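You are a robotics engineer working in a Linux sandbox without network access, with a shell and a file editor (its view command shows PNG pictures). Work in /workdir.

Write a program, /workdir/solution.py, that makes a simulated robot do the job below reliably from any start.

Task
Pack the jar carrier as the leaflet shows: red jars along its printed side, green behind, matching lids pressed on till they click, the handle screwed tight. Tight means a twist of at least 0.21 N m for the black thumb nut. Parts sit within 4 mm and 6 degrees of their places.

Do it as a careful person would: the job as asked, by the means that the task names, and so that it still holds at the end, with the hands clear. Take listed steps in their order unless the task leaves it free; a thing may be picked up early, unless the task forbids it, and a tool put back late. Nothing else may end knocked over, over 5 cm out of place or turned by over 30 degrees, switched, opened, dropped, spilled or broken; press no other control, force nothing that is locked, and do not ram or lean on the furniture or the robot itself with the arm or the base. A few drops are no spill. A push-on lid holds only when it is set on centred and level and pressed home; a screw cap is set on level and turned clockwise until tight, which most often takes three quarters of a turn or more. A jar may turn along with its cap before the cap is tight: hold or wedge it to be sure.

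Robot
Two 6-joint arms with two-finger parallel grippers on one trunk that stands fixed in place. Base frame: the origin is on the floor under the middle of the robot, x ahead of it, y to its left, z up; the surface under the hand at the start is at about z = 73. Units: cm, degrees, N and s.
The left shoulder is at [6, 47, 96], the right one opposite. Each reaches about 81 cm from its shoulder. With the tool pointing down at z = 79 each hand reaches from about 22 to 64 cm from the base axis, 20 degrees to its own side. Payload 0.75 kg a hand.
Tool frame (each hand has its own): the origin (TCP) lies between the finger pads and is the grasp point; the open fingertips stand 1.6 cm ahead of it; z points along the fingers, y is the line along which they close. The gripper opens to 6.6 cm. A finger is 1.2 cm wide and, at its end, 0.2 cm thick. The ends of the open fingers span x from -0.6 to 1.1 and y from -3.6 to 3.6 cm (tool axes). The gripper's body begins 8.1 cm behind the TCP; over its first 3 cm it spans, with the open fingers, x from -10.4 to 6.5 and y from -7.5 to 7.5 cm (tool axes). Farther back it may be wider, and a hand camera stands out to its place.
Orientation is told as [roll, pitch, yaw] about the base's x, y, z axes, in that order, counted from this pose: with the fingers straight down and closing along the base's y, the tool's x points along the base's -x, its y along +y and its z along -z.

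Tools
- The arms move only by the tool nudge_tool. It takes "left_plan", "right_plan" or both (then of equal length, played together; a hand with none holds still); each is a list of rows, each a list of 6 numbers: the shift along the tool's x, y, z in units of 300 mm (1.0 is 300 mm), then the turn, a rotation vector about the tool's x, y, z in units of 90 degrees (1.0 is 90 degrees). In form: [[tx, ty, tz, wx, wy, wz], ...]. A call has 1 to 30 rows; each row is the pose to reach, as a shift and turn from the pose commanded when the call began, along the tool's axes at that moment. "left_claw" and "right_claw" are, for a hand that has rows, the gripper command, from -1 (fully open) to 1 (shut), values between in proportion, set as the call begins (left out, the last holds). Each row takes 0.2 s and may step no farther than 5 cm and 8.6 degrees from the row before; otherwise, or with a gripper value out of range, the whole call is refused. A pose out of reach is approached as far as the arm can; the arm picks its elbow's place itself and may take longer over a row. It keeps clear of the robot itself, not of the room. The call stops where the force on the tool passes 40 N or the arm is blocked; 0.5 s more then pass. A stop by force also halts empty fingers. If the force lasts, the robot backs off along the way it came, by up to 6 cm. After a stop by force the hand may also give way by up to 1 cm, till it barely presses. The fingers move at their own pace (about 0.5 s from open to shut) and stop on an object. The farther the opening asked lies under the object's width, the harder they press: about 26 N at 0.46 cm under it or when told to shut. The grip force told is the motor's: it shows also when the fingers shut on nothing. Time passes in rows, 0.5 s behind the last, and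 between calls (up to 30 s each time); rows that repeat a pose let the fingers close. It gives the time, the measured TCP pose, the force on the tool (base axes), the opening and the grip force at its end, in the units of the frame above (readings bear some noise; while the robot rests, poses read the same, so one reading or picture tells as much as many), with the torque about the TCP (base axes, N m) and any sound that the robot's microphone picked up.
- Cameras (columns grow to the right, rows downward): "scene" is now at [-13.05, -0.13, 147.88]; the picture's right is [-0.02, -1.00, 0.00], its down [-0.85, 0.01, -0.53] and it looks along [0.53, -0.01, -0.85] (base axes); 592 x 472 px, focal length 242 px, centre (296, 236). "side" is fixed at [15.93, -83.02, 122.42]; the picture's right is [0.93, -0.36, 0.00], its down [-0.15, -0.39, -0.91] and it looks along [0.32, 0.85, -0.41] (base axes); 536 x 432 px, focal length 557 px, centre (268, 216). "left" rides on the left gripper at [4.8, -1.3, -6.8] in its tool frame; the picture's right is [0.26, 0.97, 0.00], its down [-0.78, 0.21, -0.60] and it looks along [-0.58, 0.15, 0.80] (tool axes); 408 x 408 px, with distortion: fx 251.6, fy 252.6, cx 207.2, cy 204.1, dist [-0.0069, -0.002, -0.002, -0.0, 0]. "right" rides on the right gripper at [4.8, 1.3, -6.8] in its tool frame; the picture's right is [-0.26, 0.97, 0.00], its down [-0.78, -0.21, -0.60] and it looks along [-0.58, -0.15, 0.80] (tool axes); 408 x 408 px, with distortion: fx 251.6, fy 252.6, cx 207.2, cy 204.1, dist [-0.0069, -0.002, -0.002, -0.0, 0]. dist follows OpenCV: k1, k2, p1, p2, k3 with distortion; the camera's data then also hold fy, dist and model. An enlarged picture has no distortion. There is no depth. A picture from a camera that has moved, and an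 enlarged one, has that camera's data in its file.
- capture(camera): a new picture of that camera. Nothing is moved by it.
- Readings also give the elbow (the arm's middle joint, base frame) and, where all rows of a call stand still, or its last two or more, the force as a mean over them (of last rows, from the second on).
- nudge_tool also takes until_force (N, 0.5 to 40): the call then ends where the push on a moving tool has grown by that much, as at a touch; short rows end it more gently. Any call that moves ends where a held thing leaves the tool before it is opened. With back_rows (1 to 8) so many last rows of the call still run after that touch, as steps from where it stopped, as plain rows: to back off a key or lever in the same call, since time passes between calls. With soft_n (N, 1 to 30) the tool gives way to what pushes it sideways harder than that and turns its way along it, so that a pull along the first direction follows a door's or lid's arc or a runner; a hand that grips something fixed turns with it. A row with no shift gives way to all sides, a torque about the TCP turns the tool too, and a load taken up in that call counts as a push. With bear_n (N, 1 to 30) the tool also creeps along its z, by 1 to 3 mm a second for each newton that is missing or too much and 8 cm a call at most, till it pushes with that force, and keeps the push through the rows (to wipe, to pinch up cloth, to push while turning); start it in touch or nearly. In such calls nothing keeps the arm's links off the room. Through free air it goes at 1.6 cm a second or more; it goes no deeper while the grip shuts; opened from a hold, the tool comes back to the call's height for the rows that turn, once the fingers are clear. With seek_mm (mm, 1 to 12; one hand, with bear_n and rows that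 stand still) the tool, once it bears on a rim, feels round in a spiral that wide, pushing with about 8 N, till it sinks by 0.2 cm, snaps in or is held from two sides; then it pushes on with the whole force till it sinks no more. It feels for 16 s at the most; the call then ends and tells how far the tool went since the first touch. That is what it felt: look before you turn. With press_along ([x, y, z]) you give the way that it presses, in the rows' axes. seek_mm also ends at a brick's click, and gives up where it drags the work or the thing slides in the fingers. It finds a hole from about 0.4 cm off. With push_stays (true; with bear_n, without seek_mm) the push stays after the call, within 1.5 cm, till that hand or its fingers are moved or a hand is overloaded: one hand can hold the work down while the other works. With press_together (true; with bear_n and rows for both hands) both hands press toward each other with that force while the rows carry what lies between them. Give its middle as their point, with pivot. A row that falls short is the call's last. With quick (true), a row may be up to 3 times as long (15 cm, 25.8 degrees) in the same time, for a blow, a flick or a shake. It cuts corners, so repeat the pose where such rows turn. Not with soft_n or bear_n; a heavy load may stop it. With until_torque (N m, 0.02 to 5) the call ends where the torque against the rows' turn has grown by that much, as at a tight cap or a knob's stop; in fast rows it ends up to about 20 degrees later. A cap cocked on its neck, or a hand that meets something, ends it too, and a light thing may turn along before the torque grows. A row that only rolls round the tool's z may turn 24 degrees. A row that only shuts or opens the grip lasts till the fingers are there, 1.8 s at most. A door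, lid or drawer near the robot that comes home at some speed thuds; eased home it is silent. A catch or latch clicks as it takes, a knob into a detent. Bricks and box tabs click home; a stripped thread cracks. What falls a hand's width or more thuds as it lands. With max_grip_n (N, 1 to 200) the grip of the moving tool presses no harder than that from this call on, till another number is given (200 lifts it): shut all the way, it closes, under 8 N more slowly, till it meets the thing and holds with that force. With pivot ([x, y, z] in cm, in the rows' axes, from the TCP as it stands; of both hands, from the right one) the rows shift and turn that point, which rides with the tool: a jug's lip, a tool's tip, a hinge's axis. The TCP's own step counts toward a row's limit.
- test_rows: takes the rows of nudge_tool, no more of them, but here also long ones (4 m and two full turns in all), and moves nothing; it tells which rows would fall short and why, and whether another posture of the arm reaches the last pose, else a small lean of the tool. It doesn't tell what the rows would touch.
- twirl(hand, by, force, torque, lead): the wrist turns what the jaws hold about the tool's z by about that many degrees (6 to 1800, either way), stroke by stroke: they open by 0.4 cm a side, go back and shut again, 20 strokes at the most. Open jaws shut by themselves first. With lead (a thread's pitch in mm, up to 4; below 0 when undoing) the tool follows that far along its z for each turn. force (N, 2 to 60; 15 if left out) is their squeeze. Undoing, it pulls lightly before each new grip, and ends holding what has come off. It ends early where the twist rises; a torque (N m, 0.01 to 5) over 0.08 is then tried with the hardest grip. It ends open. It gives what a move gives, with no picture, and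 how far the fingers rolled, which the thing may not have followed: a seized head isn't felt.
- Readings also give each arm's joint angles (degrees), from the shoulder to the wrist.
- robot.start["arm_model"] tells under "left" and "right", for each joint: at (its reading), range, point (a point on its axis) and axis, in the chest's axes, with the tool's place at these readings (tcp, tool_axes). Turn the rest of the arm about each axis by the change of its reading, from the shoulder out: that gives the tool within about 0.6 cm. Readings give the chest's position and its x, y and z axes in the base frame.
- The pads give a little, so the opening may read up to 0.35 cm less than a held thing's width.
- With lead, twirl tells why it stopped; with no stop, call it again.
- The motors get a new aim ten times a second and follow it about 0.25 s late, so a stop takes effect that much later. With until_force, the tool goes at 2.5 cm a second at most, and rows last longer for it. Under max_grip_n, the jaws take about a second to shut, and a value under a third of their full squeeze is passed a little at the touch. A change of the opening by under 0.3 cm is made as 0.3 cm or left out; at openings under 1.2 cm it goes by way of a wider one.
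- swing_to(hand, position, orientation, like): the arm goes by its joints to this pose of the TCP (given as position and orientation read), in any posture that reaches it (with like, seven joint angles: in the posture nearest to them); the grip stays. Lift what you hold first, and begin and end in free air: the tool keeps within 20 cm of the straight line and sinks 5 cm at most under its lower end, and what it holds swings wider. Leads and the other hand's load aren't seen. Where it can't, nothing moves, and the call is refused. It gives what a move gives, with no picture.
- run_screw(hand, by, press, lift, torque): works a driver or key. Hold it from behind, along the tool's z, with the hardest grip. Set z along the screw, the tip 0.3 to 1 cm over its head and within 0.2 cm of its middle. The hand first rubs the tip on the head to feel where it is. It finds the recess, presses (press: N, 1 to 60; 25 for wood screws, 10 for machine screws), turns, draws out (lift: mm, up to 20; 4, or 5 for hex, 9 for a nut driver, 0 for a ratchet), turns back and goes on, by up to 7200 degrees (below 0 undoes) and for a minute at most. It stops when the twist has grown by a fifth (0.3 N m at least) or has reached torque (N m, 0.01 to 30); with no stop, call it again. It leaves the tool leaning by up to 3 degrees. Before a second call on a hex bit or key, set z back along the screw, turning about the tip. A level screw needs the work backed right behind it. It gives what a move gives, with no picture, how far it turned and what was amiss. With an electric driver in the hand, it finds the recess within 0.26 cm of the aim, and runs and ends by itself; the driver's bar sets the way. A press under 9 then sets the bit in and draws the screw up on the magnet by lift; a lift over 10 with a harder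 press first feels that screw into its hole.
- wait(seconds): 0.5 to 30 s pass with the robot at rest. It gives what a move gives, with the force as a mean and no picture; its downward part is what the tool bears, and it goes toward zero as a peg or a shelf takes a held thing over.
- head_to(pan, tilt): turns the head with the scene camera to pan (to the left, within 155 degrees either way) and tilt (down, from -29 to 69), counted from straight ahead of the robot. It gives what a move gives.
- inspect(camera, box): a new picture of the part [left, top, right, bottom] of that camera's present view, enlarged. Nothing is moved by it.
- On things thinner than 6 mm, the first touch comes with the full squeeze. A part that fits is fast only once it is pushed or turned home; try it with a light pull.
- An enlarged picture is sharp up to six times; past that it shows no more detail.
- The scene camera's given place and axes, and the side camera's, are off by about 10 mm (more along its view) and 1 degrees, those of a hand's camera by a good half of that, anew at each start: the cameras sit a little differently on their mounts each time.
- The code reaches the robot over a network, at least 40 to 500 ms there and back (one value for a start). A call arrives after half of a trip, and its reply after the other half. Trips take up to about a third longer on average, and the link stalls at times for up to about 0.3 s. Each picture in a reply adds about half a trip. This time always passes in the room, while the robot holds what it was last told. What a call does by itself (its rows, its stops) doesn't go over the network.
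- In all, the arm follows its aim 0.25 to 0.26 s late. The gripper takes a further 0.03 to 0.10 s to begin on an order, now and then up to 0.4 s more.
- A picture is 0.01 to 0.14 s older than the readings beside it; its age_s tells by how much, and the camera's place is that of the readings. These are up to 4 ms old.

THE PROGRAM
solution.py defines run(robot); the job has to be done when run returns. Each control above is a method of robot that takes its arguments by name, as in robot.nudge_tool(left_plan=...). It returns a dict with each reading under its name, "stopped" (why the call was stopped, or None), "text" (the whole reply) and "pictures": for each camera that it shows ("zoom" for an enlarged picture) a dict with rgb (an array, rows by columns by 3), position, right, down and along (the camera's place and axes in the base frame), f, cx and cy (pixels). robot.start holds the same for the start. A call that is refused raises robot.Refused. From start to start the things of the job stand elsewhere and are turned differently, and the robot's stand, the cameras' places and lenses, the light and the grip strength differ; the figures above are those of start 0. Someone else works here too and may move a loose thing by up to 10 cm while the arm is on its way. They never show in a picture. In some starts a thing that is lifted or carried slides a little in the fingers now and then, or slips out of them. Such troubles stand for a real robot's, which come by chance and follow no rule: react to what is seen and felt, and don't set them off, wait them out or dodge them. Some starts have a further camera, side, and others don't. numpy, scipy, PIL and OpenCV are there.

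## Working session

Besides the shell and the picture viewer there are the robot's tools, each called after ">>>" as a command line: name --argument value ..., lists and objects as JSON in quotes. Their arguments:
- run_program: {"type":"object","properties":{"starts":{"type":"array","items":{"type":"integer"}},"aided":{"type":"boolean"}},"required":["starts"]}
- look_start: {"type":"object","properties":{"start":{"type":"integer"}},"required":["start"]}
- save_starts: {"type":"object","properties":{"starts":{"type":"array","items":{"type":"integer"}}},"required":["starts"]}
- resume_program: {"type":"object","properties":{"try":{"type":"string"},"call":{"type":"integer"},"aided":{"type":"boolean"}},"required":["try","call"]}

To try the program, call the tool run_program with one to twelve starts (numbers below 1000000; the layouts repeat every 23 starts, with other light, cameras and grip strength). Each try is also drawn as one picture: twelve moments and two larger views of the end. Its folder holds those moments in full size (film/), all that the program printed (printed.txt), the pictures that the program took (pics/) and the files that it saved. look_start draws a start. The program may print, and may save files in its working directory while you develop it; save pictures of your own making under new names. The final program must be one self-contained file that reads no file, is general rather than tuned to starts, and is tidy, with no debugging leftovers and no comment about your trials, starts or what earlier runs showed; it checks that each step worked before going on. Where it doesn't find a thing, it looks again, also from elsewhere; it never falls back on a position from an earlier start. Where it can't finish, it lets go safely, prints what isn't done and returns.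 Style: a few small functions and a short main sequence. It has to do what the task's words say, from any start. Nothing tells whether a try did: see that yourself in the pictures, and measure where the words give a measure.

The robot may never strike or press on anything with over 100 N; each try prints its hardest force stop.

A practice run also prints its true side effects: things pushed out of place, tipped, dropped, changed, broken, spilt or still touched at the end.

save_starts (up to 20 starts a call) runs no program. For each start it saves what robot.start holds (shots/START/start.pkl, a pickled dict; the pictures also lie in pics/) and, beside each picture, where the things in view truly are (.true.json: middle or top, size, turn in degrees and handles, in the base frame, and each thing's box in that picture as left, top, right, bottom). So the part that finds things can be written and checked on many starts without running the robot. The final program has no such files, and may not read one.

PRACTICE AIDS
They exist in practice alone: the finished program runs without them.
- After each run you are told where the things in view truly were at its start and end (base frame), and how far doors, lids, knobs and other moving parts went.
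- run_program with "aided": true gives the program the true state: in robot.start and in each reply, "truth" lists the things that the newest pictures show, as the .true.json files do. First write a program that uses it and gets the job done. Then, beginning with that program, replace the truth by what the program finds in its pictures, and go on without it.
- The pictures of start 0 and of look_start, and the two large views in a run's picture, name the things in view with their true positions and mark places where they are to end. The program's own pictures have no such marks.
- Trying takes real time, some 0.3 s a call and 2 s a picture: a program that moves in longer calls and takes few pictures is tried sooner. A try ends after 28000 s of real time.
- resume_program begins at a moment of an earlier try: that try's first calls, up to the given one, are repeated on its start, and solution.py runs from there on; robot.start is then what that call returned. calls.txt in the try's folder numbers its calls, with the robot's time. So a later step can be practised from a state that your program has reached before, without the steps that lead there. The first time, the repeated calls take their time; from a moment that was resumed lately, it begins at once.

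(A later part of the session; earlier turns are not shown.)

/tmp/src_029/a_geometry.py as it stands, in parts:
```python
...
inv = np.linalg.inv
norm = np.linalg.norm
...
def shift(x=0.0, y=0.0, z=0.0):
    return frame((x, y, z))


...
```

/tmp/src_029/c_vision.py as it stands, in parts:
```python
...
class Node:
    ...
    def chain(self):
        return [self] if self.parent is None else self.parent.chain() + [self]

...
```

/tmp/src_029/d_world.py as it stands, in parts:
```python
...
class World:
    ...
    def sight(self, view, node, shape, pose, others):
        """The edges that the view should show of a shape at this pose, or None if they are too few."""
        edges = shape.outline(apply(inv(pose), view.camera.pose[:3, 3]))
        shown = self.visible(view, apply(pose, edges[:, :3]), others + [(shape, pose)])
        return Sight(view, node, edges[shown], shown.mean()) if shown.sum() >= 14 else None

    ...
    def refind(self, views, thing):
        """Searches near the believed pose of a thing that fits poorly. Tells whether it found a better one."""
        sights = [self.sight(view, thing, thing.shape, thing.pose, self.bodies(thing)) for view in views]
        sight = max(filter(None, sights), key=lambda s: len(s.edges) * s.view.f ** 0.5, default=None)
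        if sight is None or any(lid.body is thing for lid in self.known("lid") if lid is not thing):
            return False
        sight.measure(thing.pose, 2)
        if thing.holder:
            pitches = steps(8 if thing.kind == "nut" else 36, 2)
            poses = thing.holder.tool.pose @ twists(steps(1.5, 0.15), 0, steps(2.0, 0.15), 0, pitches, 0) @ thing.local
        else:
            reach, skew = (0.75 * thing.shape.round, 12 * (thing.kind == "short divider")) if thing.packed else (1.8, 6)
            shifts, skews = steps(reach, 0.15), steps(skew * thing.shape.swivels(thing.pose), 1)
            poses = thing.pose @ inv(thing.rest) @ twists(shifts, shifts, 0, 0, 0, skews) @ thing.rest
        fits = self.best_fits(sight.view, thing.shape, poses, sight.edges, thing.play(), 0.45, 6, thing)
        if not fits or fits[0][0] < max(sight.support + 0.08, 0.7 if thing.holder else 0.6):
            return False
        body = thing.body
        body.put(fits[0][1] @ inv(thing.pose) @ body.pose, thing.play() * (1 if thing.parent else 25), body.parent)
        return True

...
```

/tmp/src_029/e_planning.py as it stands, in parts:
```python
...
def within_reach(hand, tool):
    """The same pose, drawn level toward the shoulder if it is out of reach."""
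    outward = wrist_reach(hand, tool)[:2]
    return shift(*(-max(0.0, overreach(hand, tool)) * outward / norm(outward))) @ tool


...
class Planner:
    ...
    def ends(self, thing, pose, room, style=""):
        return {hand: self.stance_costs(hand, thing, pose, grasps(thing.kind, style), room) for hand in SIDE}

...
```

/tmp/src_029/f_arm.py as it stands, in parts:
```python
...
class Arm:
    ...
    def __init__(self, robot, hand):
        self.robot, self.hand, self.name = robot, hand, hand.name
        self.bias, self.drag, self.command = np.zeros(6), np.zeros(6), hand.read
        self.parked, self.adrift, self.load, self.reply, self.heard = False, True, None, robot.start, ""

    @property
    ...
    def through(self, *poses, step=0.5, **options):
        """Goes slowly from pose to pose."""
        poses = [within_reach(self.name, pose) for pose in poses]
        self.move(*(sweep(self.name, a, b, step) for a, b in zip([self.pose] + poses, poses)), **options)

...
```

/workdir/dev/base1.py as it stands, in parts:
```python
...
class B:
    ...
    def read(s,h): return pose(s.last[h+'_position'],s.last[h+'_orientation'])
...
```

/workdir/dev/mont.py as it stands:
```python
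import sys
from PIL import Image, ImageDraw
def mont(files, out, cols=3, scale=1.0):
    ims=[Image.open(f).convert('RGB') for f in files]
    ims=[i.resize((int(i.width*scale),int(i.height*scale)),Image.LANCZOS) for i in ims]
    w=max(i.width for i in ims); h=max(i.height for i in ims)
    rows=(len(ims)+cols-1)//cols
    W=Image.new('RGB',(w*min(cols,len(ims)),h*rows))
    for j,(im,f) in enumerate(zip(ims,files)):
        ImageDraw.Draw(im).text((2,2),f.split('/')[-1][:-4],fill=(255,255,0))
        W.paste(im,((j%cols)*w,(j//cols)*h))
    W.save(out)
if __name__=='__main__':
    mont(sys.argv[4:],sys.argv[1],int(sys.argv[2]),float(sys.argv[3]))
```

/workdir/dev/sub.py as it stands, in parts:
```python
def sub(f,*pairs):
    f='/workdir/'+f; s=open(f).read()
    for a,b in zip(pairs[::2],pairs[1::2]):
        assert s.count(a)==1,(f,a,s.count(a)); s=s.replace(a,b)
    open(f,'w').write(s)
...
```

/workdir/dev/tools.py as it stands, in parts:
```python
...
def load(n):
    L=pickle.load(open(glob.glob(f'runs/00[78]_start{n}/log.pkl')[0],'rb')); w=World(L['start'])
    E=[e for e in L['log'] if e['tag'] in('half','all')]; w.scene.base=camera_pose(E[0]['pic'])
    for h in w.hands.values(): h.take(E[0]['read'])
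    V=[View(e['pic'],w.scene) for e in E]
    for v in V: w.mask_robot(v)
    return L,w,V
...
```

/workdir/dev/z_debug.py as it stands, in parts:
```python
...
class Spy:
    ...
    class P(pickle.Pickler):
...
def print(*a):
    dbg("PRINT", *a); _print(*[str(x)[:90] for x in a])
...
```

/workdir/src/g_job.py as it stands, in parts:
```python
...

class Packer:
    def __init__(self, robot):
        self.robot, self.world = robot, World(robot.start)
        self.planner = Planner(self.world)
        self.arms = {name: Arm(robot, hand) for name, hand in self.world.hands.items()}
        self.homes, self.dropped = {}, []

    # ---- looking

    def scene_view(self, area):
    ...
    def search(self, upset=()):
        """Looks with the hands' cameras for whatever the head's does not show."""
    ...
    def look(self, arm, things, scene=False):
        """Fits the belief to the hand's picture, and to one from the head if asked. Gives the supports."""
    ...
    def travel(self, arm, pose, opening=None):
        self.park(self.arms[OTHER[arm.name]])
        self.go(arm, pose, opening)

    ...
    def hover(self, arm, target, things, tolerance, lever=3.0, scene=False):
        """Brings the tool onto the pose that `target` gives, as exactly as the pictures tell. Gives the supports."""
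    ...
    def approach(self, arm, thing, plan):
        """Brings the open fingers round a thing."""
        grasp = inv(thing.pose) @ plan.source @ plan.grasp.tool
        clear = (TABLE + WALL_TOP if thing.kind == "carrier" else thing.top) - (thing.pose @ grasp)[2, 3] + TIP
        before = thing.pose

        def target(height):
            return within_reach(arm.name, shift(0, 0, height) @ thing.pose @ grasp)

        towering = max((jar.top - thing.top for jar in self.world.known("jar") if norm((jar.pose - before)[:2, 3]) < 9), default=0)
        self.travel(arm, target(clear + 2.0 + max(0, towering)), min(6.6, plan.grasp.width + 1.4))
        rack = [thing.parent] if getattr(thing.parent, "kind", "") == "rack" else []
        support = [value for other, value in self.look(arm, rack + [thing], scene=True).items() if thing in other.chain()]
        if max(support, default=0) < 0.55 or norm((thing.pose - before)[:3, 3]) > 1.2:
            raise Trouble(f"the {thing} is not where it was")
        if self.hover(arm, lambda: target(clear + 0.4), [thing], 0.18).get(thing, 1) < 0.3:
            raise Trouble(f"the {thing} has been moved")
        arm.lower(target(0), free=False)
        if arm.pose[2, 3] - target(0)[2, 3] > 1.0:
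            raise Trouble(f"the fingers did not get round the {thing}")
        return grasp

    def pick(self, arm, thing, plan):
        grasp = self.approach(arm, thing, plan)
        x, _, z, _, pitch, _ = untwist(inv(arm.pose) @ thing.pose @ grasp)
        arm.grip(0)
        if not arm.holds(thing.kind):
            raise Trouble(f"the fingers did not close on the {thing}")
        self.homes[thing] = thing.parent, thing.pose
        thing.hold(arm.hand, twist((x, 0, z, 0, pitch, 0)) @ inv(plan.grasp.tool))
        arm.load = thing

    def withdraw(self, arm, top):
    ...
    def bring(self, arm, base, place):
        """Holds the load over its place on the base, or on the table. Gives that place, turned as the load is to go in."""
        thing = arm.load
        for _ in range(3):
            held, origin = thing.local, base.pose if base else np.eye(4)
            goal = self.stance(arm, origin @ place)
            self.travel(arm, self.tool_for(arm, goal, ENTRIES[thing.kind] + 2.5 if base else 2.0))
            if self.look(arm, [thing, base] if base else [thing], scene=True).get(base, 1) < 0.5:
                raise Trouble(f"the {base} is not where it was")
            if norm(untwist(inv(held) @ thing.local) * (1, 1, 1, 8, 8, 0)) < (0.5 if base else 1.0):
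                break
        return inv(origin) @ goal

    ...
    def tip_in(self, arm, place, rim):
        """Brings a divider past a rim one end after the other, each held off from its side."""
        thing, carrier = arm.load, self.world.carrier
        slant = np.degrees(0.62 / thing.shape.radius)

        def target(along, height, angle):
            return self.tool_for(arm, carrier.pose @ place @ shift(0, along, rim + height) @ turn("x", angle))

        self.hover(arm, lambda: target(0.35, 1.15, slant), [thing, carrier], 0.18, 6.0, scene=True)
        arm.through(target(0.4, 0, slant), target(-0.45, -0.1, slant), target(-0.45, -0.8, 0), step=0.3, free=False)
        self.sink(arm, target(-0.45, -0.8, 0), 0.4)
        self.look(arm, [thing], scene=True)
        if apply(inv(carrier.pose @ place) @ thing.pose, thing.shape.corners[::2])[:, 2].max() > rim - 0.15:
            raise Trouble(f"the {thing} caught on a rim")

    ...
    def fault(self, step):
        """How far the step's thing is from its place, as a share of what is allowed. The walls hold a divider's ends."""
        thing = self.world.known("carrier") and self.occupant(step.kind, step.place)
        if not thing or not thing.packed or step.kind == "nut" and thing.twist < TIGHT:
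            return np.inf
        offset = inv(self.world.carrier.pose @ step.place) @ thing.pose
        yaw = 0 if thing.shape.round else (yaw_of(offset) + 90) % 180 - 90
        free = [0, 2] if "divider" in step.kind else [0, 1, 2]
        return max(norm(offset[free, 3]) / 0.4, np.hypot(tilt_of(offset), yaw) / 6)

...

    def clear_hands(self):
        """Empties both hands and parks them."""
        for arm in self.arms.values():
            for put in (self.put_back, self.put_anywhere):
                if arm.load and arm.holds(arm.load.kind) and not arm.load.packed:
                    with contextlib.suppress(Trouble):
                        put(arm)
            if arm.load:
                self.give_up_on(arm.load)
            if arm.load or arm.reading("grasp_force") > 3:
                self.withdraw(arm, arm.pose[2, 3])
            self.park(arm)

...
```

```bash
cd /workdir; python3 - <<'E'
import glob,re,collections
C=collections.Counter(); N=collections.Counter()
for d in sorted(glob.glob('runs/0[23]*_start*')):
    if not any(k in d for k in('020','021','025','030','031')): continue
    last=None
    for l in open(d+'/log.txt'):
        r=re.search(r'PICK (.*?) (left|right) at',l)
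        if r: last=r[1].replace('red ','').replace('green ',''); N[last]+=1
        if 'PRINT' in l and ('left the tool' in l or 'slipped out' in l): C[last]+=1
print(C,N)
E
grep -n "STEP\|INSPECT\|PRINT\|STRAIGHTEN\|FAULTS" runs/031_start74/log.txt | cut -c1-150 | awk 'NR>4 && NR<62' | grep -v "STEP [0-9]* \(green\|red\)"
```

```text
Counter({'jar': 17, 'handle': 3, 'nut': 1, 'lid': 1}) Counter({'jar': 441, 'lid': 396, 'nut': 205, 'short divider': 118, 'long divider': 69, 'handle': 51})
203: 171  356.3    FAULTS [0.21 0.23]
204: 171  356.3 STEP 2  short divider
243: 205  432.2    FAULTS [0.2  0.21 0.49]
247: 207  439.1 INSPECT [] [0.21 0.22 0.49  inf  inf  inf  inf  inf  inf  inf  inf  inf  inf  inf  inf  inf  inf  inf]
273: 226  475.2    FAULTS [0.16 0.23 0.77 0.2 ]
302: 248  515.6    FAULTS [0.16 0.22 0.84 0.2  0.36]
356: 290  591.6    FAULTS [0.16 0.2  0.86 0.2  0.33 0.29]
385: 312  631.5    FAULTS [0.15 0.22 0.88 0.21 0.34 0.3  0.37]
415: 335  675.0    FAULTS [0.14 0.22 0.88 0.21 0.34 0.35 0.37 0.25]
441: 354  710.9    FAULTS [0.14 0.21 0.89 0.21 0.34 0.34 0.37 0.28 0.16]
445: 356  715.7 INSPECT [2] [0.15 0.18 0.95 0.24 0.32 0.35 0.37 0.29 0.16  inf  inf  inf  inf  inf  inf  inf  inf  inf]
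446: 356  715.7 STEP 2  short divider
447: 356  715.7 STRAIGHTEN short divider
471: 375  744.8 STRAIGHTEN short divider
497: 396  774.6 STRAIGHTEN short divider
523: 417  803.4 STRAIGHTEN short divider
547: 436  830.6 STRAIGHTEN short divider
575: 459  863.2 STRAIGHTEN short divider
597: 476  887.4 STRAIGHTEN short divider
621: 495  914.0    FAULTS [0.13 0.2  1.04]
676: 537  983.6    FAULTS [0.12 0.2  1.01 0.19 0.35 0.38 0.42 0.14 0.18 0.17]
705: 558 1024.1    FAULTS [0.12 0.2  0.99 0.22 0.21 0.36 0.42 0.14 0.19 0.2  0.21]
755: 600 1099.0    FAULTS [0.11 0.2  1.01 0.23 0.22 0.28 0.42 0.14 0.16 0.21 0.2  0.3 ]
788: 626 1144.8    FAULTS [0.11 0.19 0.98 0.22 0.22 0.3  0.33 0.17 0.16 0.23 0.2  0.3  0.32]
825: 656 1197.2    FAULTS [0.11 0.19 0.94 0.21 0.24 0.28 0.32 0.23 0.16 0.21 0.2  0.28 0.3  0.24]
859: 684 1250.4    FAULTS [0.11 0.21 0.92 0.21 0.24 0.29 0.32 0.24 0.2  0.21 0.2  0.29 0.3  0.23 0.14]
863: 686 1255.8 INSPECT [2] [0.1  0.21 0.88 0.25 0.27 0.32 0.35 0.24 0.28 0.25 0.24 0.31 0.33 0.24 0.23  inf  inf  inf]
864: 686 1255.8 STEP 2  short divider
865: 686 1255.8 STRAIGHTEN short divider
892: 708 1289.1 STRAIGHTEN short divider
918: 729 1317.0 STRAIGHTEN short divider
948: 754 1353.0 STRAIGHTEN short divider
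976: 777 1385.1 STRAIGHTEN short divider
1004: 800 1415.4 STRAIGHTEN short divider
1030: 821 1444.0 STRAIGHTEN short divider
1061: 847 1482.9    FAULTS [0.1  0.24 1.  ]
1062: 847 1482.9 STEP 15  handle
1099: 877 1529.8    FAULTS [0.1  0.23 1.01 0.22 0.26 0.37 0.26 0.22 0.23 0.27 0.27 0.33 0.33 0.23 0.2  0.23]
1103: 879 1534.8 INSPECT [2] [0.1  0.21 1.02 0.2  0.24 0.34 0.21 0.23 0.25 0.26 0.25 0.29 0.27 0.21 0.21 0.23  inf  inf]
1104: 879 1534.8 STEP 2  short divider
1105: 879 1534.8 STRAIGHTEN short divider
1134: 903 1570.3 STRAIGHTEN short divider
1165: 929 1611.0 STRAIGHTEN short divider
1166: 929 1611.0 PRINT Looking again: the red lid sits badly and is out of reach
1173: 933 1616.8 STRAIGHTEN short divider
```

```bash
cd /workdir; n=$(grep -n "did not find its stud" runs/031_start49/log.txt | head -1 | cut -d: -f1); sed -n "$((n-30)),$((n+3))p" runs/031_start49/log.txt | cut -c1-185 | sed 's/ dq \[[^]]*\]//'; grep -n "FIT_NUT\|PICK nut\|PRINT\|STEP 1[67]" runs/031_start49/log.txt | tail -14 | cut -c1-120
```

```text
 595 1061.2   look#272 left mean 0.69 n1 nut 0.69 d[ 0.01  0.   -0.05] 
 596 1064.4  move l [2, 2] to [35.75 19.06 76.8 ] lean 0 err [ 0.04 -0.14  0.12] 0.3 F [-1.4, 2.0, 1.3] w 4.29
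 597 1064.4   look#273 left mean 0.58 n1 nut 0.58 d[-0.03 -0.01  0.  ] 
 598 1067.4  move l [1, 2] to [35.74 19.06 76.8 ] lean 0 err [-0.2  -0.06 -0.06] 0.2 F [-0.6, 0.6, 1.6] w 4.29
 599 1067.4   look#274 left mean 0.64 n1 nut 0.64 d[-0.   -0.02  0.01] 
 600 1070.7  move l [1, 3] to [35.74 19.04 75.15] lean 0 err [ 0.18 -0.14  0.12] 0.4 F [1.3, 0.0, 0.6] w 4.29
 601 1072.2  grip l (0,) w 2.77 f 32.9 F [-1.2, -0.3, 4.5]
 601 1072.2 BRING carrier [ 0.   10.55 13.4 ]
 602 1077.1  move l [4, 14] to [42.01  9.14 92.8 ] lean 0 err [0.15 0.   0.17] 0.5 F [-3.6, 4.2, -1.0] w 2.7
 603 1077.1   look#275 scene mean 0.94 n14 nut -1.00 d[-0. -0.  0.] tilt 0.3; carrier 0.95 d[0.01 0.01 0.  ] 
 604 1077.1   look#276 left mean 0.77 n9 nut 0.47 d[ 0. -0.  0.] tilt 0.3 LOW nut:0.47
 604 1077.1 FIT_NUT carrier [-0.   10.55 13.4 ]
 605 1081.1  move l [1, 4] to [42.01  9.15 90.9 ] lean 0 err [ 0.06 -0.03  0.21] 0.2 F [-0.9, 0.3, 1.0] w 2.7
 606 1081.1   look#277 scene mean 0.94 n14 nut -1.00 d[-0. -0.  0.] tilt 0.2; carrier 0.95 d[0. 0. 0.] 
 607 1081.1   look#278 left mean 0.83 n8 nut 0.66 d[ 0.03 -0.   -0.05] tilt 5.5 
 608 1085.5  move l [6, 2] to [41.99  8.93 90.92] lean 5 err [0.16 0.07 0.05] 0.1 F [1.1, -0.7, 1.6] w 2.7
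 609 1085.5   look#279 scene mean 0.94 n14 nut -1.00 d[-0. -0.  0.] tilt 0.1; carrier 0.96 d[0. 0. 0.] 
 610 1085.5   look#280 left mean 0.83 n9 nut 0.65 d[0.   0.01 0.03] tilt 0.2 
 611 1088.7  move l [1, 2] to [41.98  8.92 90.89] lean 5 err [ 0.03  0.1  -0.41] 0.2 F [0.9, -1.3, 0.7] w 2.7
 612 1088.7   look#281 scene mean 0.94 n14 nut -1.00 d[-0. -0.  0.] tilt 0.2; carrier 0.96 d[0. 0. 0.] 
 613 1088.7   look#282 left mean 0.80 n8 nut 0.75 d[-0.05  0.05  0.45] tilt 2.6 
 614 1092.6  move l [3, 2] to [42.03  8.78 90.41] lean 8 err [ 0.08 -0.03  0.15] 0.4 F [1.1, -0.7, 1.6] w 2.7
 615 1092.6   look#283 scene mean 0.94 n14 nut -1.00 d[-0. -0.  0.] tilt 0.5; carrier 0.96 d[ 0.   -0.01  0.  ] 
 616 1092.6   look#284 left mean 0.81 n9 nut 0.64 d[-0.  0.  0.] tilt 0.5 
 617 1095.7  move l [1, 2] to [42.04  8.77 89.51] lean 8 err [0.01 0.01 0.15] 0.3 F [0.8, 0.4, 2.0] w 2.7
 618 1097.2  move l [3] to [42.04  8.77 88.91] lean 8 err [0.05 0.03 0.5 ] 0.3 F [0.6, 0.9, 11.1] w 2.7
 619 1098.5  press l 4 err [0.05 0.03 0.4 ] 0.3 F [-0.1, 1.6, 11.8] T [-0.03, 0.01, 0.0] w 2.7
 620 1105.3  rub (4, 0.35) err [-0.03  0.05 -0.38] F [0.9, -3.3, 0.9]
 621 1106.8  move l [3] to [42.04  8.77 88.91] lean 8 err [-0.03  0.07  0.49] 0.1 F [0.2, -1.3, 1.4] w 2.7
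 622 1108.2  press l 4 err [-0.02  0.09  0.4 ] 0.2 F [-2.0, 3.1, 11.7] T [-0.05, 0.0, 0.01] w 2.7
 622 1108.2 PRINT Trying again: the nut did not find its stud
 622 1108.2 BRING carrier [ 0.   10.55 13.4 ]
 623 1109.8  move l [1, 1] to [42.04  8.77 92.31] lean 8 err [-0.03 -0.01  0.  ] 0.5 F [-0.4, 0.7, -2.8] w 2.7
 624 1109.8   look#285 scene mean 0.94 n14 nut -1.00 d[-0. -0.  0.] tilt 0.4; carrier 0.95 d[-0.01  0.01  0.  ] 
778: 622 1108.2 PRINT Trying again: the nut did not find its stud
783: 625 1109.8 FIT_NUT carrier [ 0.   10.55 13.4 ]
793: 634 1129.1 PRINT Trying again: the nut did not find its stud
798: 637 1130.6 FIT_NUT carrier [-0.   10.55 13.4 ]
811: 649 1153.1 PRINT Looking again: the nut did not find its stud
831: 662 1173.9 PICK nut left at [35.63 18.95] cost 1.0 lean 0 tcp [-0.    0.    2.15]
843: 672 1195.0 FIT_NUT carrier [ 0.   10.55 13.4 ]
932: 752 1351.0 STEP 17  nut
933: 752 1351.0 PICK nut right at [ 37.02 -19.63] cost 1.0 lean 0 tcp [-0.    0.    2.15]
946: 764 1372.8 FIT_NUT carrier [ -0.   -10.55  13.4 ]
962: 779 1398.7 PRINT Trying again: the nut did not find its stud
967: 782 1400.2 FIT_NUT carrier [ -0.   -10.55  13.4 ]
1072: 876 1579.4 PRINT The carrier is packed.
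1073: 876 1579.4 PRINT calls 876 sim 1579.4 real 3008
```

```bash
cd /workdir; d=runs/031_start49; sed -n "940,975p" $d/log.txt | cut -c1-150 | sed 's/ dq \[[^]]*\]//' | grep -v "scene mean"; grep -h " grip . (0,)" $d/log.txt | tail -22 | awk '{printf "%s ", $7}'; python3 dev/mont.py /tmp/m.jpg 3 0.55 $d/o276_left.jpg $d/o278_left.jpg $d/o280_left.jpg $d/o282_left.jpg $d/o284_left.jpg $d/o286_left.jpg
```

```text
 760 1366.1  move r [1, 3] to [ 37.01 -19.63  75.16] lean 0 err [-0.08 -0.11 -0.06] 0.3 F [0.5, 0.9, 1.4] w 4
 761 1367.6  grip r (0,) w 2.7 f 33.1 F [1.0, 1.1, 7.0]
 761 1367.6 BRING carrier [  0.   -10.55  13.4 ]
 762 1372.8  move r [5, 14] to [ 41.46 -11.54  92.65] lean 0 err [ 0.06 -0.15 -0.22] 0.2 F [-2.9, -3.8, -0.6]
 764 1372.8   look#328 right mean 0.72 n8 nut 0.26 d[0. 0. 0.] tilt 0.2 LOW nut:0.26
 764 1372.8 FIT_NUT carrier [ -0.   -10.55  13.4 ]
 765 1376.4  move r [1, 3] to [ 41.47 -11.54  90.75] lean 0 err [0.1  0.06 0.26] 0.4 F [0.1, -0.4, 1.4] w 2.7
 767 1376.4   look#330 right mean 0.78 n8 nut 0.35 d[-0.  0.  0.] tilt 0.3 LOW nut:0.35
 768 1379.5  move r [1, 2] to [ 41.48 -11.53  90.75] lean 0 err [-0.09 -0.02  0.03] 0.1 F [0.4, 0.5, 1.4] w 2
 770 1379.5   look#332 right mean 0.77 n8 nut 0.30 d[-0.  0.  0.] tilt 0.1 LOW nut:0.30
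 771 1382.8  move r [2, 2] to [ 41.47 -11.53  90.75] lean 0 err [ 0.03 -0.08  0.03] 0.3 F [0.5, 0.6, 2.5] w 2
 773 1382.8   look#334 right mean 0.77 n8 nut 0.32 d[0. 0. 0.] tilt 0.1 LOW nut:0.32
 774 1385.8  move r [1, 2] to [ 41.48 -11.53  89.85] lean 0 err [0.11 0.01 0.24] 0.1 F [-0.7, -0.6, 6.7] w 2.
 775 1387.5  move r [4] to [ 41.48 -11.53  89.25] lean 0 err [0.15 0.04 0.84] 0.7 F [-1.0, -1.0, 13.8] w 2.7
 776 1388.8  press r 4 err [0.19 0.07 0.73] 0.8 F [0.6, -1.4, 15.5] T [-0.08, 0.13, 0.04] w 2.7
 777 1395.6  rub (4, 0.35) err [ 0.14  0.03 -0.06] F [-4.8, -3.5, 5.7]
 778 1397.3  move r [4] to [ 41.48 -11.53  89.25] lean 0 err [0.2  0.07 0.82] 0.4 F [-0.9, -1.9, 14.4] w 2.7
 779 1398.7  press r 4 err [0.21 0.08 0.73] 0.8 F [0.2, -0.8, 14.0] T [-0.02, 0.07, 0.0] w 2.7
 779 1398.7 PRINT Trying again: the nut did not find its stud
 779 1398.7 BRING carrier [  0.   -10.55  13.4 ]
 780 1400.2  move r [1, 1] to [ 41.48 -11.53  92.65] lean 0 err [ 0.08 -0.02 -0.13] 0.2 F [0.1, 0.0, -1.5] w 
 782 1400.2   look#336 right mean 0.74 n8 nut 0.24 d[-0.  0.  0.] tilt 0.1 LOW nut:0.24
 782 1400.2 FIT_NUT carrier [ -0.   -10.55  13.4 ]
 783 1403.7  move r [1, 4] to [ 41.49 -11.52  90.75] lean 0 err [-0.03  0.08 -0.01] 0.2 F [1.1, 0.9, 1.1] w 2
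 785 1403.7   look#338 right mean 0.79 n8 nut 0.38 d[-0.  0.  0.] tilt 0.2 LOW nut:0.38
 786 1407.0  move r [2, 2] to [ 41.49 -11.52  90.75] lean 0 err [-0.03  0.01 -0.  ] 0.4 F [0.6, 0.8, 0.5] w 2
 788 1407.0   look#340 right mean 0.82 n8 nut 0.68 d[ 0.03  0.36 -0.1 ] tilt 2.2 
 789 1410.8  move r [3, 2] to [ 41.46 -11.95  90.83] lean 2 err [-0.05  0.06  0.07] 0.2 F [0.6, 0.5, 0.8] w 2
5.02 5.13 5.05 5.09 2.09 2.77 2.66 2.89 2.89 2.89 2.89 2.89 2.89 2.89 2.7 2.89 2.89 2.89 2.89 2.85 2.85 2.85 
```

View /tmp/m.jpg

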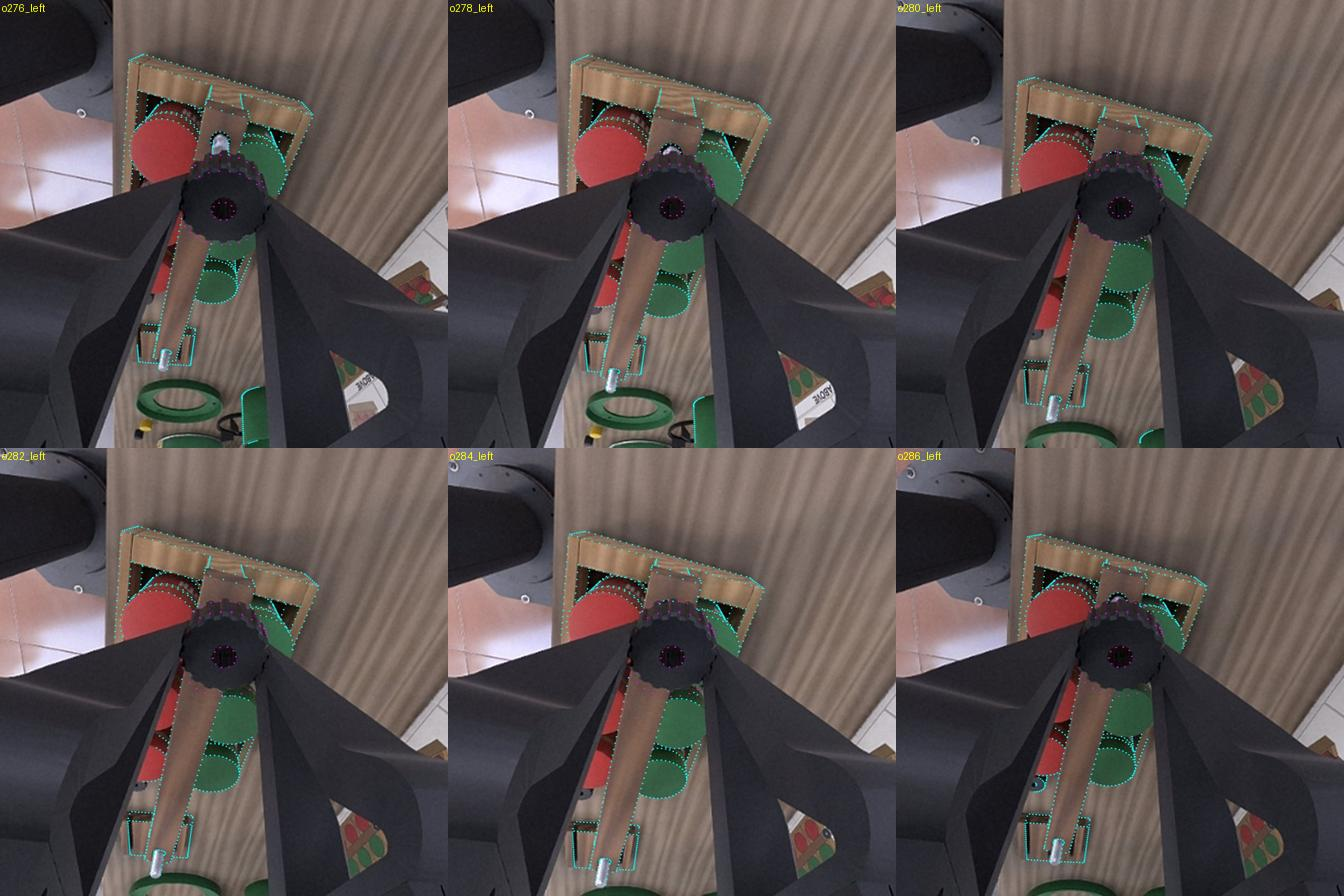

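```bash
cd /workdir; d=runs/031_start74; grep -n "short divider" $d/log.txt | sed -n '8,60p' | grep -o "^[0-9]*: *[0-9]* .*look#[0-9]* [a-z]* \|short divider[ :][-0-9.]*\( d\[[^]]*\]\)\?" | tr '\n' ' ' | sed 's/ \([0-9]*: \)/\n\1/g' | cut -c1-170 | head -42; grep -B1 INSPECT $d/log.txt | grep -o "look#[0-9]*" | tr '\n' ' '
```

```text
short divider  short divider 
173: 146  312.2   look#64 scene  short divider 0.97 d[0. 0. 0.]
176: 149  316.2   look#66 right  short divider 0.83 d[0.01 0.02 0.01]
178: 151  319.0   look#67 right  short divider 0.91 d[ 0.01  0.02 -0.  ]
183: 156  332.1   look#68 scene  short divider -1.00 d[-0. -0. -0.]
187: 159  337.2   look#70 scene  short divider -1.00 d[0. 0. 0.]
190: 162  343.7   look#72 scene  short divider -1.00 d[-0.01 -0.   -0.  ]
201: 170  356.3   look#75 scene  short divider -1.00 d[-0.01 -0.   -0.  ]
202: 171  356.3   look#76 right  short divider 0.96 d[-0.05  0.01  0.  ] short divider 
207: 174  367.0   look#77 scene  short divider 0.95 d[0.07 0.   0.  ]
210: 177  373.1   look#79 right  short divider 0.92 d[ 0.01 -0.02 -0.02]
212: 179  377.5   look#80 right  short divider 0.89 d[ 0.04 -0.   -0.01]
217: 184  392.4   look#81 scene  short divider -1.00 d[-0.  0.  0.]
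221: 187  398.6   look#83 scene  short divider -1.00 d[-0. -0.  0.]
224: 190  404.6   look#85 scene  short divider -1.00 d[-0.02  0.    0.  ]
241: 204  432.2   look#91 scene  short divider -1.00 d[-0.02 -0.    0.  ]
242: 205  432.2   look#92 right  short divider 0.94 d[ 0.09 -0.   -0.03] short divider:0.39
246: 207  439.1   look#93 scene  short divider 0.97 d[-0.02 -0.01  0.  ] short divider 0.43 d[-0.01 -0.    0.  ] short divider:0.43
271: 225  475.2   look#101 scene  short divider 0.97 d[ 0.05 -0.05  0.  ] short divider 0.78 d[ 0.01 -0.03  0.  ]
272: 226  475.2   look#102 left  short divider -1.00 d[-0.    0.01  0.  ]
300: 247  515.6   look#111 scene  short divider 1.00 d[ 0.01 -0.03  0.  ] short divider 0.79 d[-0.   -0.02 -0.  ]
301: 248  515.6   look#112 left  short divider -1.00 d[ 0.01 -0.   -0.01]
354: 289  591.6   look#130 scene  short divider 0.97 d[ 0. -0.  0.] short divider 0.84 d[-0.   -0.    0.01]
383: 311  631.5   look#140 scene  short divider 0.96 d[ 0.03 -0.01  0.  ] short divider -1.00 d[ 0.03 -0.    0.  ]
384: 312  631.5   look#141 left  short divider 0.69 d[ 0.02 -0.02  0.  ]
413: 334  675.0   look#151 scene  short divider 0.89 d[ 0.03 -0.04  0.  ] short divider -1.00 d[ 0.03 -0.04  0.  ]
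414: 335  675.0   look#152 left  short divider -1.00 d[ 0.02  0.03 -0.  ]
439: 353  710.9   look#160 scene  short divider -1.00 d[0.01 0.01 0.  ] short divider 0.73 d[0.01 0.01 0.  ]
440: 354  710.9   look#161 left  short divider 0.98 d[-0.    0.02  0.  ] short divider -1.00 d[0.   0.02 0.  ]
469: 374  744.8   look#171 scene  short divider 0.98 d[-0. -0.  0.] short divider -1.00 d[-0.01 -0.    0.  ]
470: 375  744.8   look#172 left  short divider -1.00 d[-0.11  0.1  -0.01]
495: 395  774.6   look#182 scene  short divider 1.00 d[-0. -0.  0.] short divider -1.00 d[-0. -0.  0.]
496: 396  774.6   look#183 left  short divider -1.00 d[ 0.   -0.02  0.  ]
521: 416  803.4   look#193 scene  short divider 1.00 d[-0. -0.  0.] short divider -1.00 d[-0. -0.  0.]
522: 417  803.4   look#194 left  short divider -1.00 d[-0.01 -0.01 -0.01]
545: 435  830.6   look#203 scene  short divider 1.00 d[ 0. -0.  0.] short divider -1.00 d[-0. -0.  0.]
546: 436  830.6   look#204 left  short divider -1.00 d[-0.03  0.03 -0.  ]
573: 458  863.2   look#215 scene  short divider 0.92 d[ 0. -0.  0.] short divider -1.00 d[-0.   -0.01  0.  ]
574: 459  863.2   look#216 left  short divider -1.00 d[-0.    0.01 -0.01]
595: 475  887.4   look#224 scene  short divider 0.98 d[ 0. -0.  0.] short divider -1.00 d[-0. -0.  0.]
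596: 476  887.4   look#225 left  short divider 0.81 d[-0.   -0.02 -0.  ]
619: 494  914.0   look#234 scene  short divider 0.97 d[-0.   -0.01  0.  ] short divider -1.00 d[-0.   -0.02  0.  ] 
look#93 look#162 look#316 look#415 look#511 
```

```bash
cd /workdir; d=runs/031_start74; python3 - <<'E'
import pickle,cv2,numpy as np,glob
d='runs/031_start74'
ims=[]
for n in (91,93,101,162):
    f=glob.glob(f'{d}/o{n:03d}_scene.jpg')[0]; im=cv2.imread(f); P=pickle.load(open(f[:-3]+'pkl','rb'))
    C=[t[1] for t in P['things'] if t[0]=='carrier'][0]
    print(n,[np.round([*(np.linalg.inv(C)@t[1])[:2,3],np.degrees(np.arctan2(*(np.linalg.inv(C)@t[1])[[1,0],0]))],2).tolist() for t in P['things'] if t[0]=='short divider'])
    q=np.linalg.inv(P['cam'])@C@np.array([0,-2,3,1]); px=(np.array(P['centre'])+P['f']*q[:2]/q[2])*2; r=int(P['f']*9/q[2]*2)
    c=cv2.getRectSubPix(im,(2*r,2*r),tuple(map(float,px))); ims.append(cv2.resize(c,(520,520)))
cv2.imwrite('/tmp/m.jpg',np.vstack([np.hstack(ims[:2]),np.hstack(ims[2:])]))
E
```

```text
91 [[-0.1, 3.22, -90.44], [-0.2, -3.07, -89.32]]
93 [[-0.1, 3.22, -90.8], [-0.19, -3.11, -90.09]]
101 [[-0.09, 3.21, -90.66], [-0.17, -2.99, -90.37]]
162 [[-0.09, 3.23, -90.57], [0.05, -2.92, -90.24]]
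```

View /tmp/m.jpg

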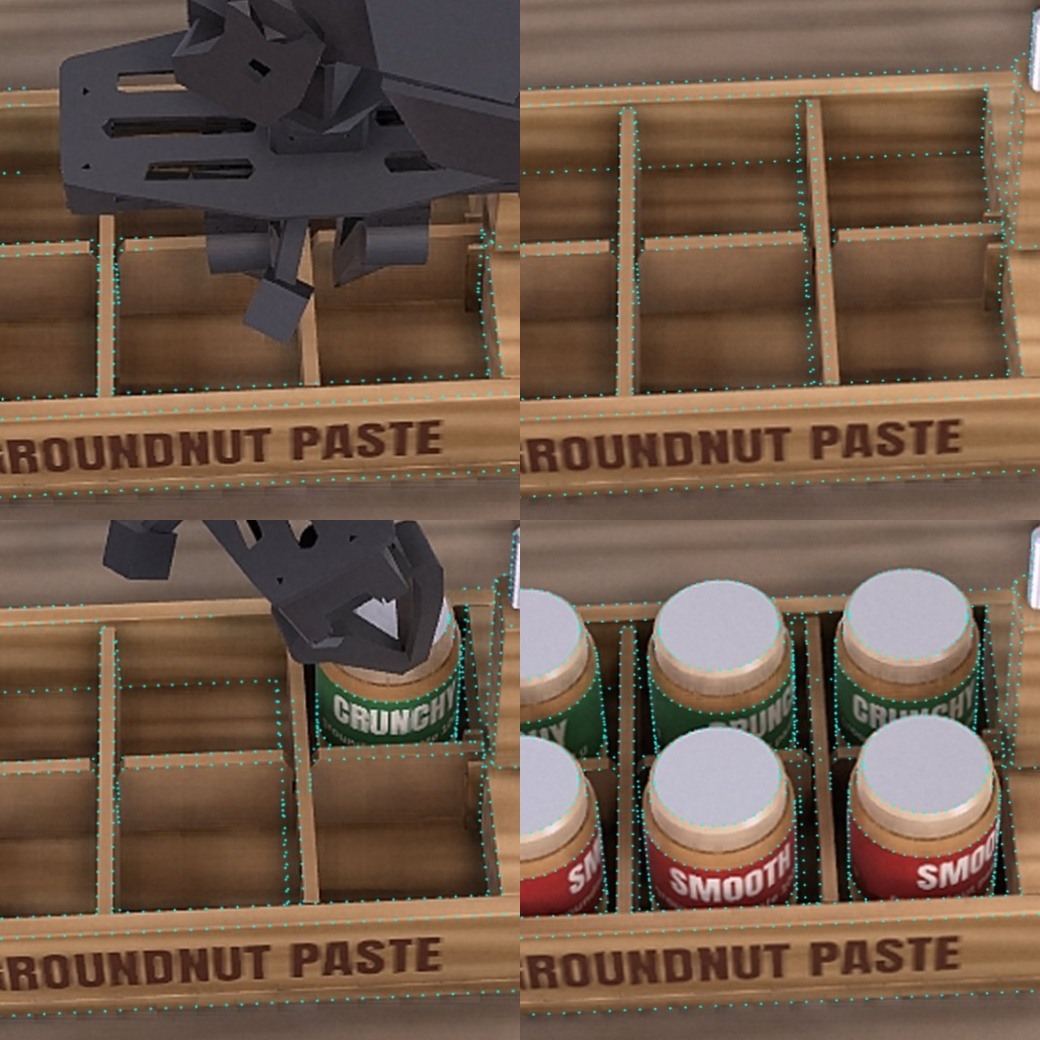

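```bash
cd /workdir; sed -n '/^class Node/,/^class View/p' src/c_vision.py; grep -n -i "notch\|divider" src/b_shapes.py | cut -c1-200; grep -h "TRUE short divider" runs/0[23][015]_start*/log.txt | sed 's/.*\[\(.*\)\] yaw.*/\1/' | awk '{y=$2<0?-$2:$2; if ($3<3) print y}' | sort -n | awk '{a[NR]=$1} END {print NR, a[1], a[int(NR*0.05)], a[int(NR/2)], a[int(NR*0.95)], a[NR]}'
```

```text
class Node:
    """A frame that lies at `base` in its parent's frame, give or take an error that is estimated."""

    def __init__(self, belief, parent, base, doubt):
        self.belief, self.slot = belief, belief.new_slot()
        self.attach(parent, base, doubt)

    def attach(self, parent, base, doubt):
        self.parent, self.base = parent, base
        self.fade(0.0, doubt)

    def put(self, pose, doubt, parent=None):
        self.attach(parent, pose if parent is None else inv(parent.pose) @ pose, doubt)

    def fade(self, keep, doubt):
        """Keeps only that share of what is known of the error, and adds fresh doubt."""
        self.belief.mean[self.slot] *= keep
        self.belief.cov[self.slot] *= keep
        self.belief.cov[:, self.slot] *= keep
        self.belief.cov[self.slot, self.slot] += doubt

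    @property
    def local(self):
        return self.base @ twist(self.belief.mean[self.slot])

    @property
    def pose(self):
        return self.local if self.parent is None else self.parent.pose @ self.local

    def chain(self):
        return [self] if self.parent is None else self.parent.chain() + [self]

    def jacobian(self):
        matrix, pose = np.zeros((6, len(self.belief.mean))), np.eye(4)
        for node in self.chain():
            pose = pose @ node.local
            matrix[:, node.slot] = adjoint(pose)
        return matrix

    def relative_jacobian(self, other):
        """How the errors move this node against the other one, in this node's axes."""
        return adjoint(inv(self.pose)) @ (self.jacobian() - other.jacobian())


IN_HAND = spread((0.25, 0.06, 0.25), (0.8, 4, 0.8))
NUT_IN_HAND = spread((0.25, 0.06, 0.25), (0.5, 1, 0.5))


class Thing(Node):
    """A part of the job. `holder` is the hand that holds it, if one does, `packed` tells that it was put in,
    and `twist` is the greatest twist that it bore."""

    def __init__(self, belief, kind):
        super().__init__(belief, None, np.eye(4), np.zeros((6, 6)))
        self.kind, self.shape = kind, SHAPES[kind]
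        self.redness, self.twist, self.lost, self.packed, self.holder = 0.0, 0.0, False, False, None

    @property
    def colour(self):
        return "" if self.kind not in ("jar", "lid") else "red" if self.redness > 0 else "green"

    @property
    def missing(self):
        return self.lost or isinstance(self.parent, Thing) and self.parent.missing

    def __repr__(self):
        return f"{self.colour} {self.kind}".strip()

    @property
    def top(self):
        return apply(self.pose, self.shape.corners)[:, 2].max()

    @property
    def rest(self):
        """Its pose in a level frame under it."""
        return self.shape.on_side if toppled(self.pose) else np.eye(4)

    @property
    def body(self):
        """What moves when this thing is pushed: a lid that is on takes its jar along."""
        return self.parent if getattr(self.parent, "kind", "") == "jar" else self

    def play(self):
        """How the thing may shift unseen, in the fingers or on what it stands on."""
        if self.holder:
            carry = adjoint(inv(self.local))
            return carry @ (NUT_IN_HAND if self.kind == "nut" else IN_HAND) @ carry.T
        if self.packed and "divider" in self.kind:
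            return self.shape.sliding(self.pose, 0.08, 2.0 if self.kind == "short divider" else 0.3)
        return self.shape.sliding(self.pose, 0.25, 1.2) * (4 if toppled(self.pose) else 1)

    def slid_to(self, pose, cm, degrees):
        self.put(pose, self.shape.sliding(pose, cm, degrees))

    def loosen(self):
        self.body.fade(1.0, self.play() / 9)

    def hold(self, hand, local):
        self.holder, self.base = hand, local
        self.attach(hand.tool, local, np.zeros((6, 6)))
        self.fade(0.0, self.play() / 4)

    def set_down(self, parent, level):
        """Takes the thing to be standing where it is let go, at that height."""
        pose, self.holder = standing(*self.pose[:2, 3], yaw_of(self.pose @ inv(self.rest)), level) @ self.rest, None
        self.put(pose, self.play() + spread((0, 0, 0.04), (0.3, 0.3, 0)) * bool(parent), parent)
        if self.body is not self:
            parent.put(pose @ shift(0, 0, -LID_SEAT), self.play(), parent.parent)
            self.attach(parent, shift(0, 0, LID_SEAT), spread(0.03, (0.3, 0.3, 0)))


# ---------------------------------------------------------------- pictures

def ramp(value, low, high):
    return np.clip((value - low) / (high - low), 0, 1)


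def thinned(rows, count):
    return rows[np.linspace(0, len(rows) - 1, min(count, len(rows))).astype(int)]


def camera_pose(picture):
    axes = np.array([picture["right"], picture["down"], picture["along"]]).T
    return frame(picture["position"], Rotation.from_matrix(axes).as_matrix())


class View:
122:CELL_X, CELL_Y, DIVIDER_HEIGHT, JAR_TOP, LID_SEAT, HANDLE_TOP = 3.3, 6.6, 3.6, 6.8, 5.75, POST_TOP + 1.6
135:def divider_shape(half, notches, notch_z):
136:    marks = [line((x, y + side, notch_z[0]), (x, y + side, notch_z[1]), 0.3)
137:             for x in (-0.25, 0.25) for y in notches for side in (-0.3, 0.3)]
139:    return Shape([block((-0.25, 0.25), (-half, half), (0, DIVIDER_HEIGHT))], "wood", spots, marks)
145:    "long divider": divider_shape(9.55, (-CELL_X, CELL_X), (1.8, 3.0)),
146:    "short divider": divider_shape(6.25, (0,), (0.6, 1.8)),
158:RACKED = [(kind, shift(x, 0, 0.6)) for kind, x in zip(("short divider", "short divider", "long divider"), RACK_SLOTS)]
162:def filled_rack(dividers):
164:    blocks = [block(*(np.sort(apply(place, SHAPES[kind].corners), 0)[[0, -1]].T)) for kind, place in dividers]
165:    spots = [apply(place, SHAPES[kind].spots[1::2]) for kind, place in dividers] or [SHAPES["rack"].spots]
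320 3.1 3.14 3.3 3.44 3.51
```

```bash
cd /workdir; export OMP_NUM_THREADS=1 OPENBLAS_NUM_THREADS=1; cp -r src /tmp/src_031; python3 - <<'E'
exec(open('dev/sub.py').read())
sub('src/g_job.py',
'''        self.hover(arm, lambda: target(0.35, 1.15, slant), [thing, carrier], 0.18, 6.0, scene=True)
''','''        arm.through(target(0, 2.0, 0))
        self.hover(arm, lambda: target(0.35, 1.15, slant), [thing, carrier], 0.18, 6.0, scene=True)
''',
'''class Packer:
''','''def backing(support, thing, unseen):
    """The best support for a thing or for something that rests on it."""
    return max((value for other, value in support.items() if thing in other.chain()), default=unseen)


class Packer:
''',
'''        support = [value for other, value in self.look(arm, rack + [thing], scene=True).items() if thing in other.chain()]
        if max(support, default=0) < 0.55 or norm((thing.pose - before)[:3, 3]) > 1.2:
''','''        if backing(self.look(arm, rack + [thing], scene=True), thing, 0) < 0.55 or norm((thing.pose - before)[:3, 3]) > 1.2:
''',
'''            if self.look(arm, [thing, base] if base else [thing], scene=True).get(base, 1) < 0.5:
''','''            if backing(self.look(arm, [thing, base] if base else [thing], scene=True), base, 1) < 0.5:
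''',
'''        arm.load = thing
''','''        arm.load, arm.took = thing, arm.pose
''',
'''    def clear_hands(self):
        """Empties both hands and parks them."""
        for arm in self.arms.values():
            for put in (self.put_back, self.put_anywhere):
''','''    def retrace(self, arm):
        """Takes the tool back to where it took its load, which levels out in the fingers as it touches down."""
        self.travel(arm, within_reach(arm.name, shift(0, 0, 6) @ arm.took))
        arm.through(arm.took, step=0.4, free=False)

    def clear_hands(self):
        """Empties both hands and parks them."""
        for arm in self.arms.values():
            for put in (self.put_back, self.put_anywhere, self.retrace):
''',
'''        """How far the step's thing is from its place, as a share of what is allowed. The walls hold a divider's ends."""
''','''        """How far the step's thing is from its place, as a share of what is allowed.
        The walls hold a divider's ends, and a notch holds a short one's middle."""
''',
'''        free = [0, 2] if "divider" in step.kind else [0, 1, 2]
''','''        free = {"long divider": [0, 2], "short divider": [2]}.get(step.kind, [0, 1, 2])
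''')
sub('src/f_arm.py','''        self.parked, self.adrift, self.load, self.reply, self.heard = False, True, None, robot.start, ""
''','''        self.parked, self.adrift, self.reply, self.heard = False, True, robot.start, ""
        self.load, self.took = None, None
''')
sub('src/d_world.py','''            reach, skew = (0.75 * thing.shape.round, 12 * (thing.kind == "short divider")) if thing.packed else (1.8, 6)
''','''            seated = (0.45, 12) if thing.kind == "short divider" else (0.75 * thing.shape.round, 0)
            reach, skew = seated if thing.packed else (1.8, 6)
''','''        if not fits or fits[0][0] < max(sight.support + 0.08, 0.7 if thing.holder else 0.6):
''','''        gain, least = (0.15, 0.58) if thing.kind == "nut" else (0.08, 0.7 if thing.holder else 0.6)
        if not fits or fits[0][0] < max(sight.support + gain, least):
''')
E
dev/build.sh - 0 99; python3 dev/smoke.py 9 2>&1 | tail -3; grep -n "STEP [012] " runs/031_start{62,63,74}/log.txt | head -12; grep -n "STEP 16" runs/031_start49/log.txt; cat dev/x_topple.py | head -30
```

```text
2397 solution.py
The carrier is packed.
calls 498 sim 492.0 real 60
runs/031_start62/log.txt:5:   9    6.2 STEP 0  long divider
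runs/031_start62/log.txt:170: 141  248.2 STEP 1  short divider
runs/031_start62/log.txt:204: 167  293.2 STEP 2  short divider
runs/031_start63/log.txt:5:   9    6.3 STEP 0  long divider
runs/031_start74/log.txt:5:   9    6.7 STEP 0  long divider
runs/031_start74/log.txt:126: 106  219.3 STEP 1  short divider
runs/031_start74/log.txt:204: 171  356.3 STEP 2  short divider
runs/031_start74/log.txt:446: 356  715.7 STEP 2  short divider
runs/031_start74/log.txt:864: 686 1255.8 STEP 2  short divider
runs/031_start74/log.txt:1104: 879 1534.8 STEP 2  short divider
runs/031_start74/log.txt:1442:1162 2070.7 STEP 2  short divider
740: 588 1049.8 STEP 16  nut
def _run(robot):
    p = Packer(robot); p.first_look(); rng = np.random.default_rng(int(abs(robot.start["left_position"][0]) * 1000))
    for trial in range(2):
        jars = [j for j in p.world.known("jar") if not toppled(j.pose)]; rng.shuffle(jars)
        try:
            for jar in jars:
                plan = p.planner.direct(jar, jar.pose)
                if plan.cost < 12: break
            arm = p.arms[plan.hand]; p.pick(arm, jar, plan)
            for _ in range(300):
                goal = shift(*rng.uniform(-3, 3, 2), 2.0) @ jar.pose @ turn("z", rng.uniform(0, 360)) @ turn("y", 40)
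                tools = np.array([goal @ turn("z", a) @ inv(jar.local) for a in range(0, 360, 15)])
                tools = tools[np.abs(tools[:, 2, 1]) < 0.2]
                cost = p.planner.costs(arm.name, tools, np.full(len(tools), 6.6), p.world.bodies(jar), 3, 0)
                if len(cost) and cost.min() < 10 and gaps_to(p.world.bodies(jar), apply(goal, jar.shape.skin)[None]).min() > 0.5: break
            else: raise Trouble("no topple pose")
            p.travel(arm, tools[cost.argmin()]); arm.grip(6.6)
        except Trouble as t: dbg("INJECT", t)
        for attempt in range(4):
            try:
                p.clear_hands(); p.find_things(STEPS[3]); n = sum(toppled(t.pose) for t in p.world.known())
                print(f"trial {trial} toppled {n} lacking {p.world.lacking()}", [np.round(t.pose[:2, 3]).tolist() for t in p.world.known() if toppled(t.pose)])
                if not n: break
                for t in 3 * p.world.known():
                    if toppled(t.pose): p.stand_up(t, True)
            except Trouble as t: print(t)
    p.clear_hands()
```

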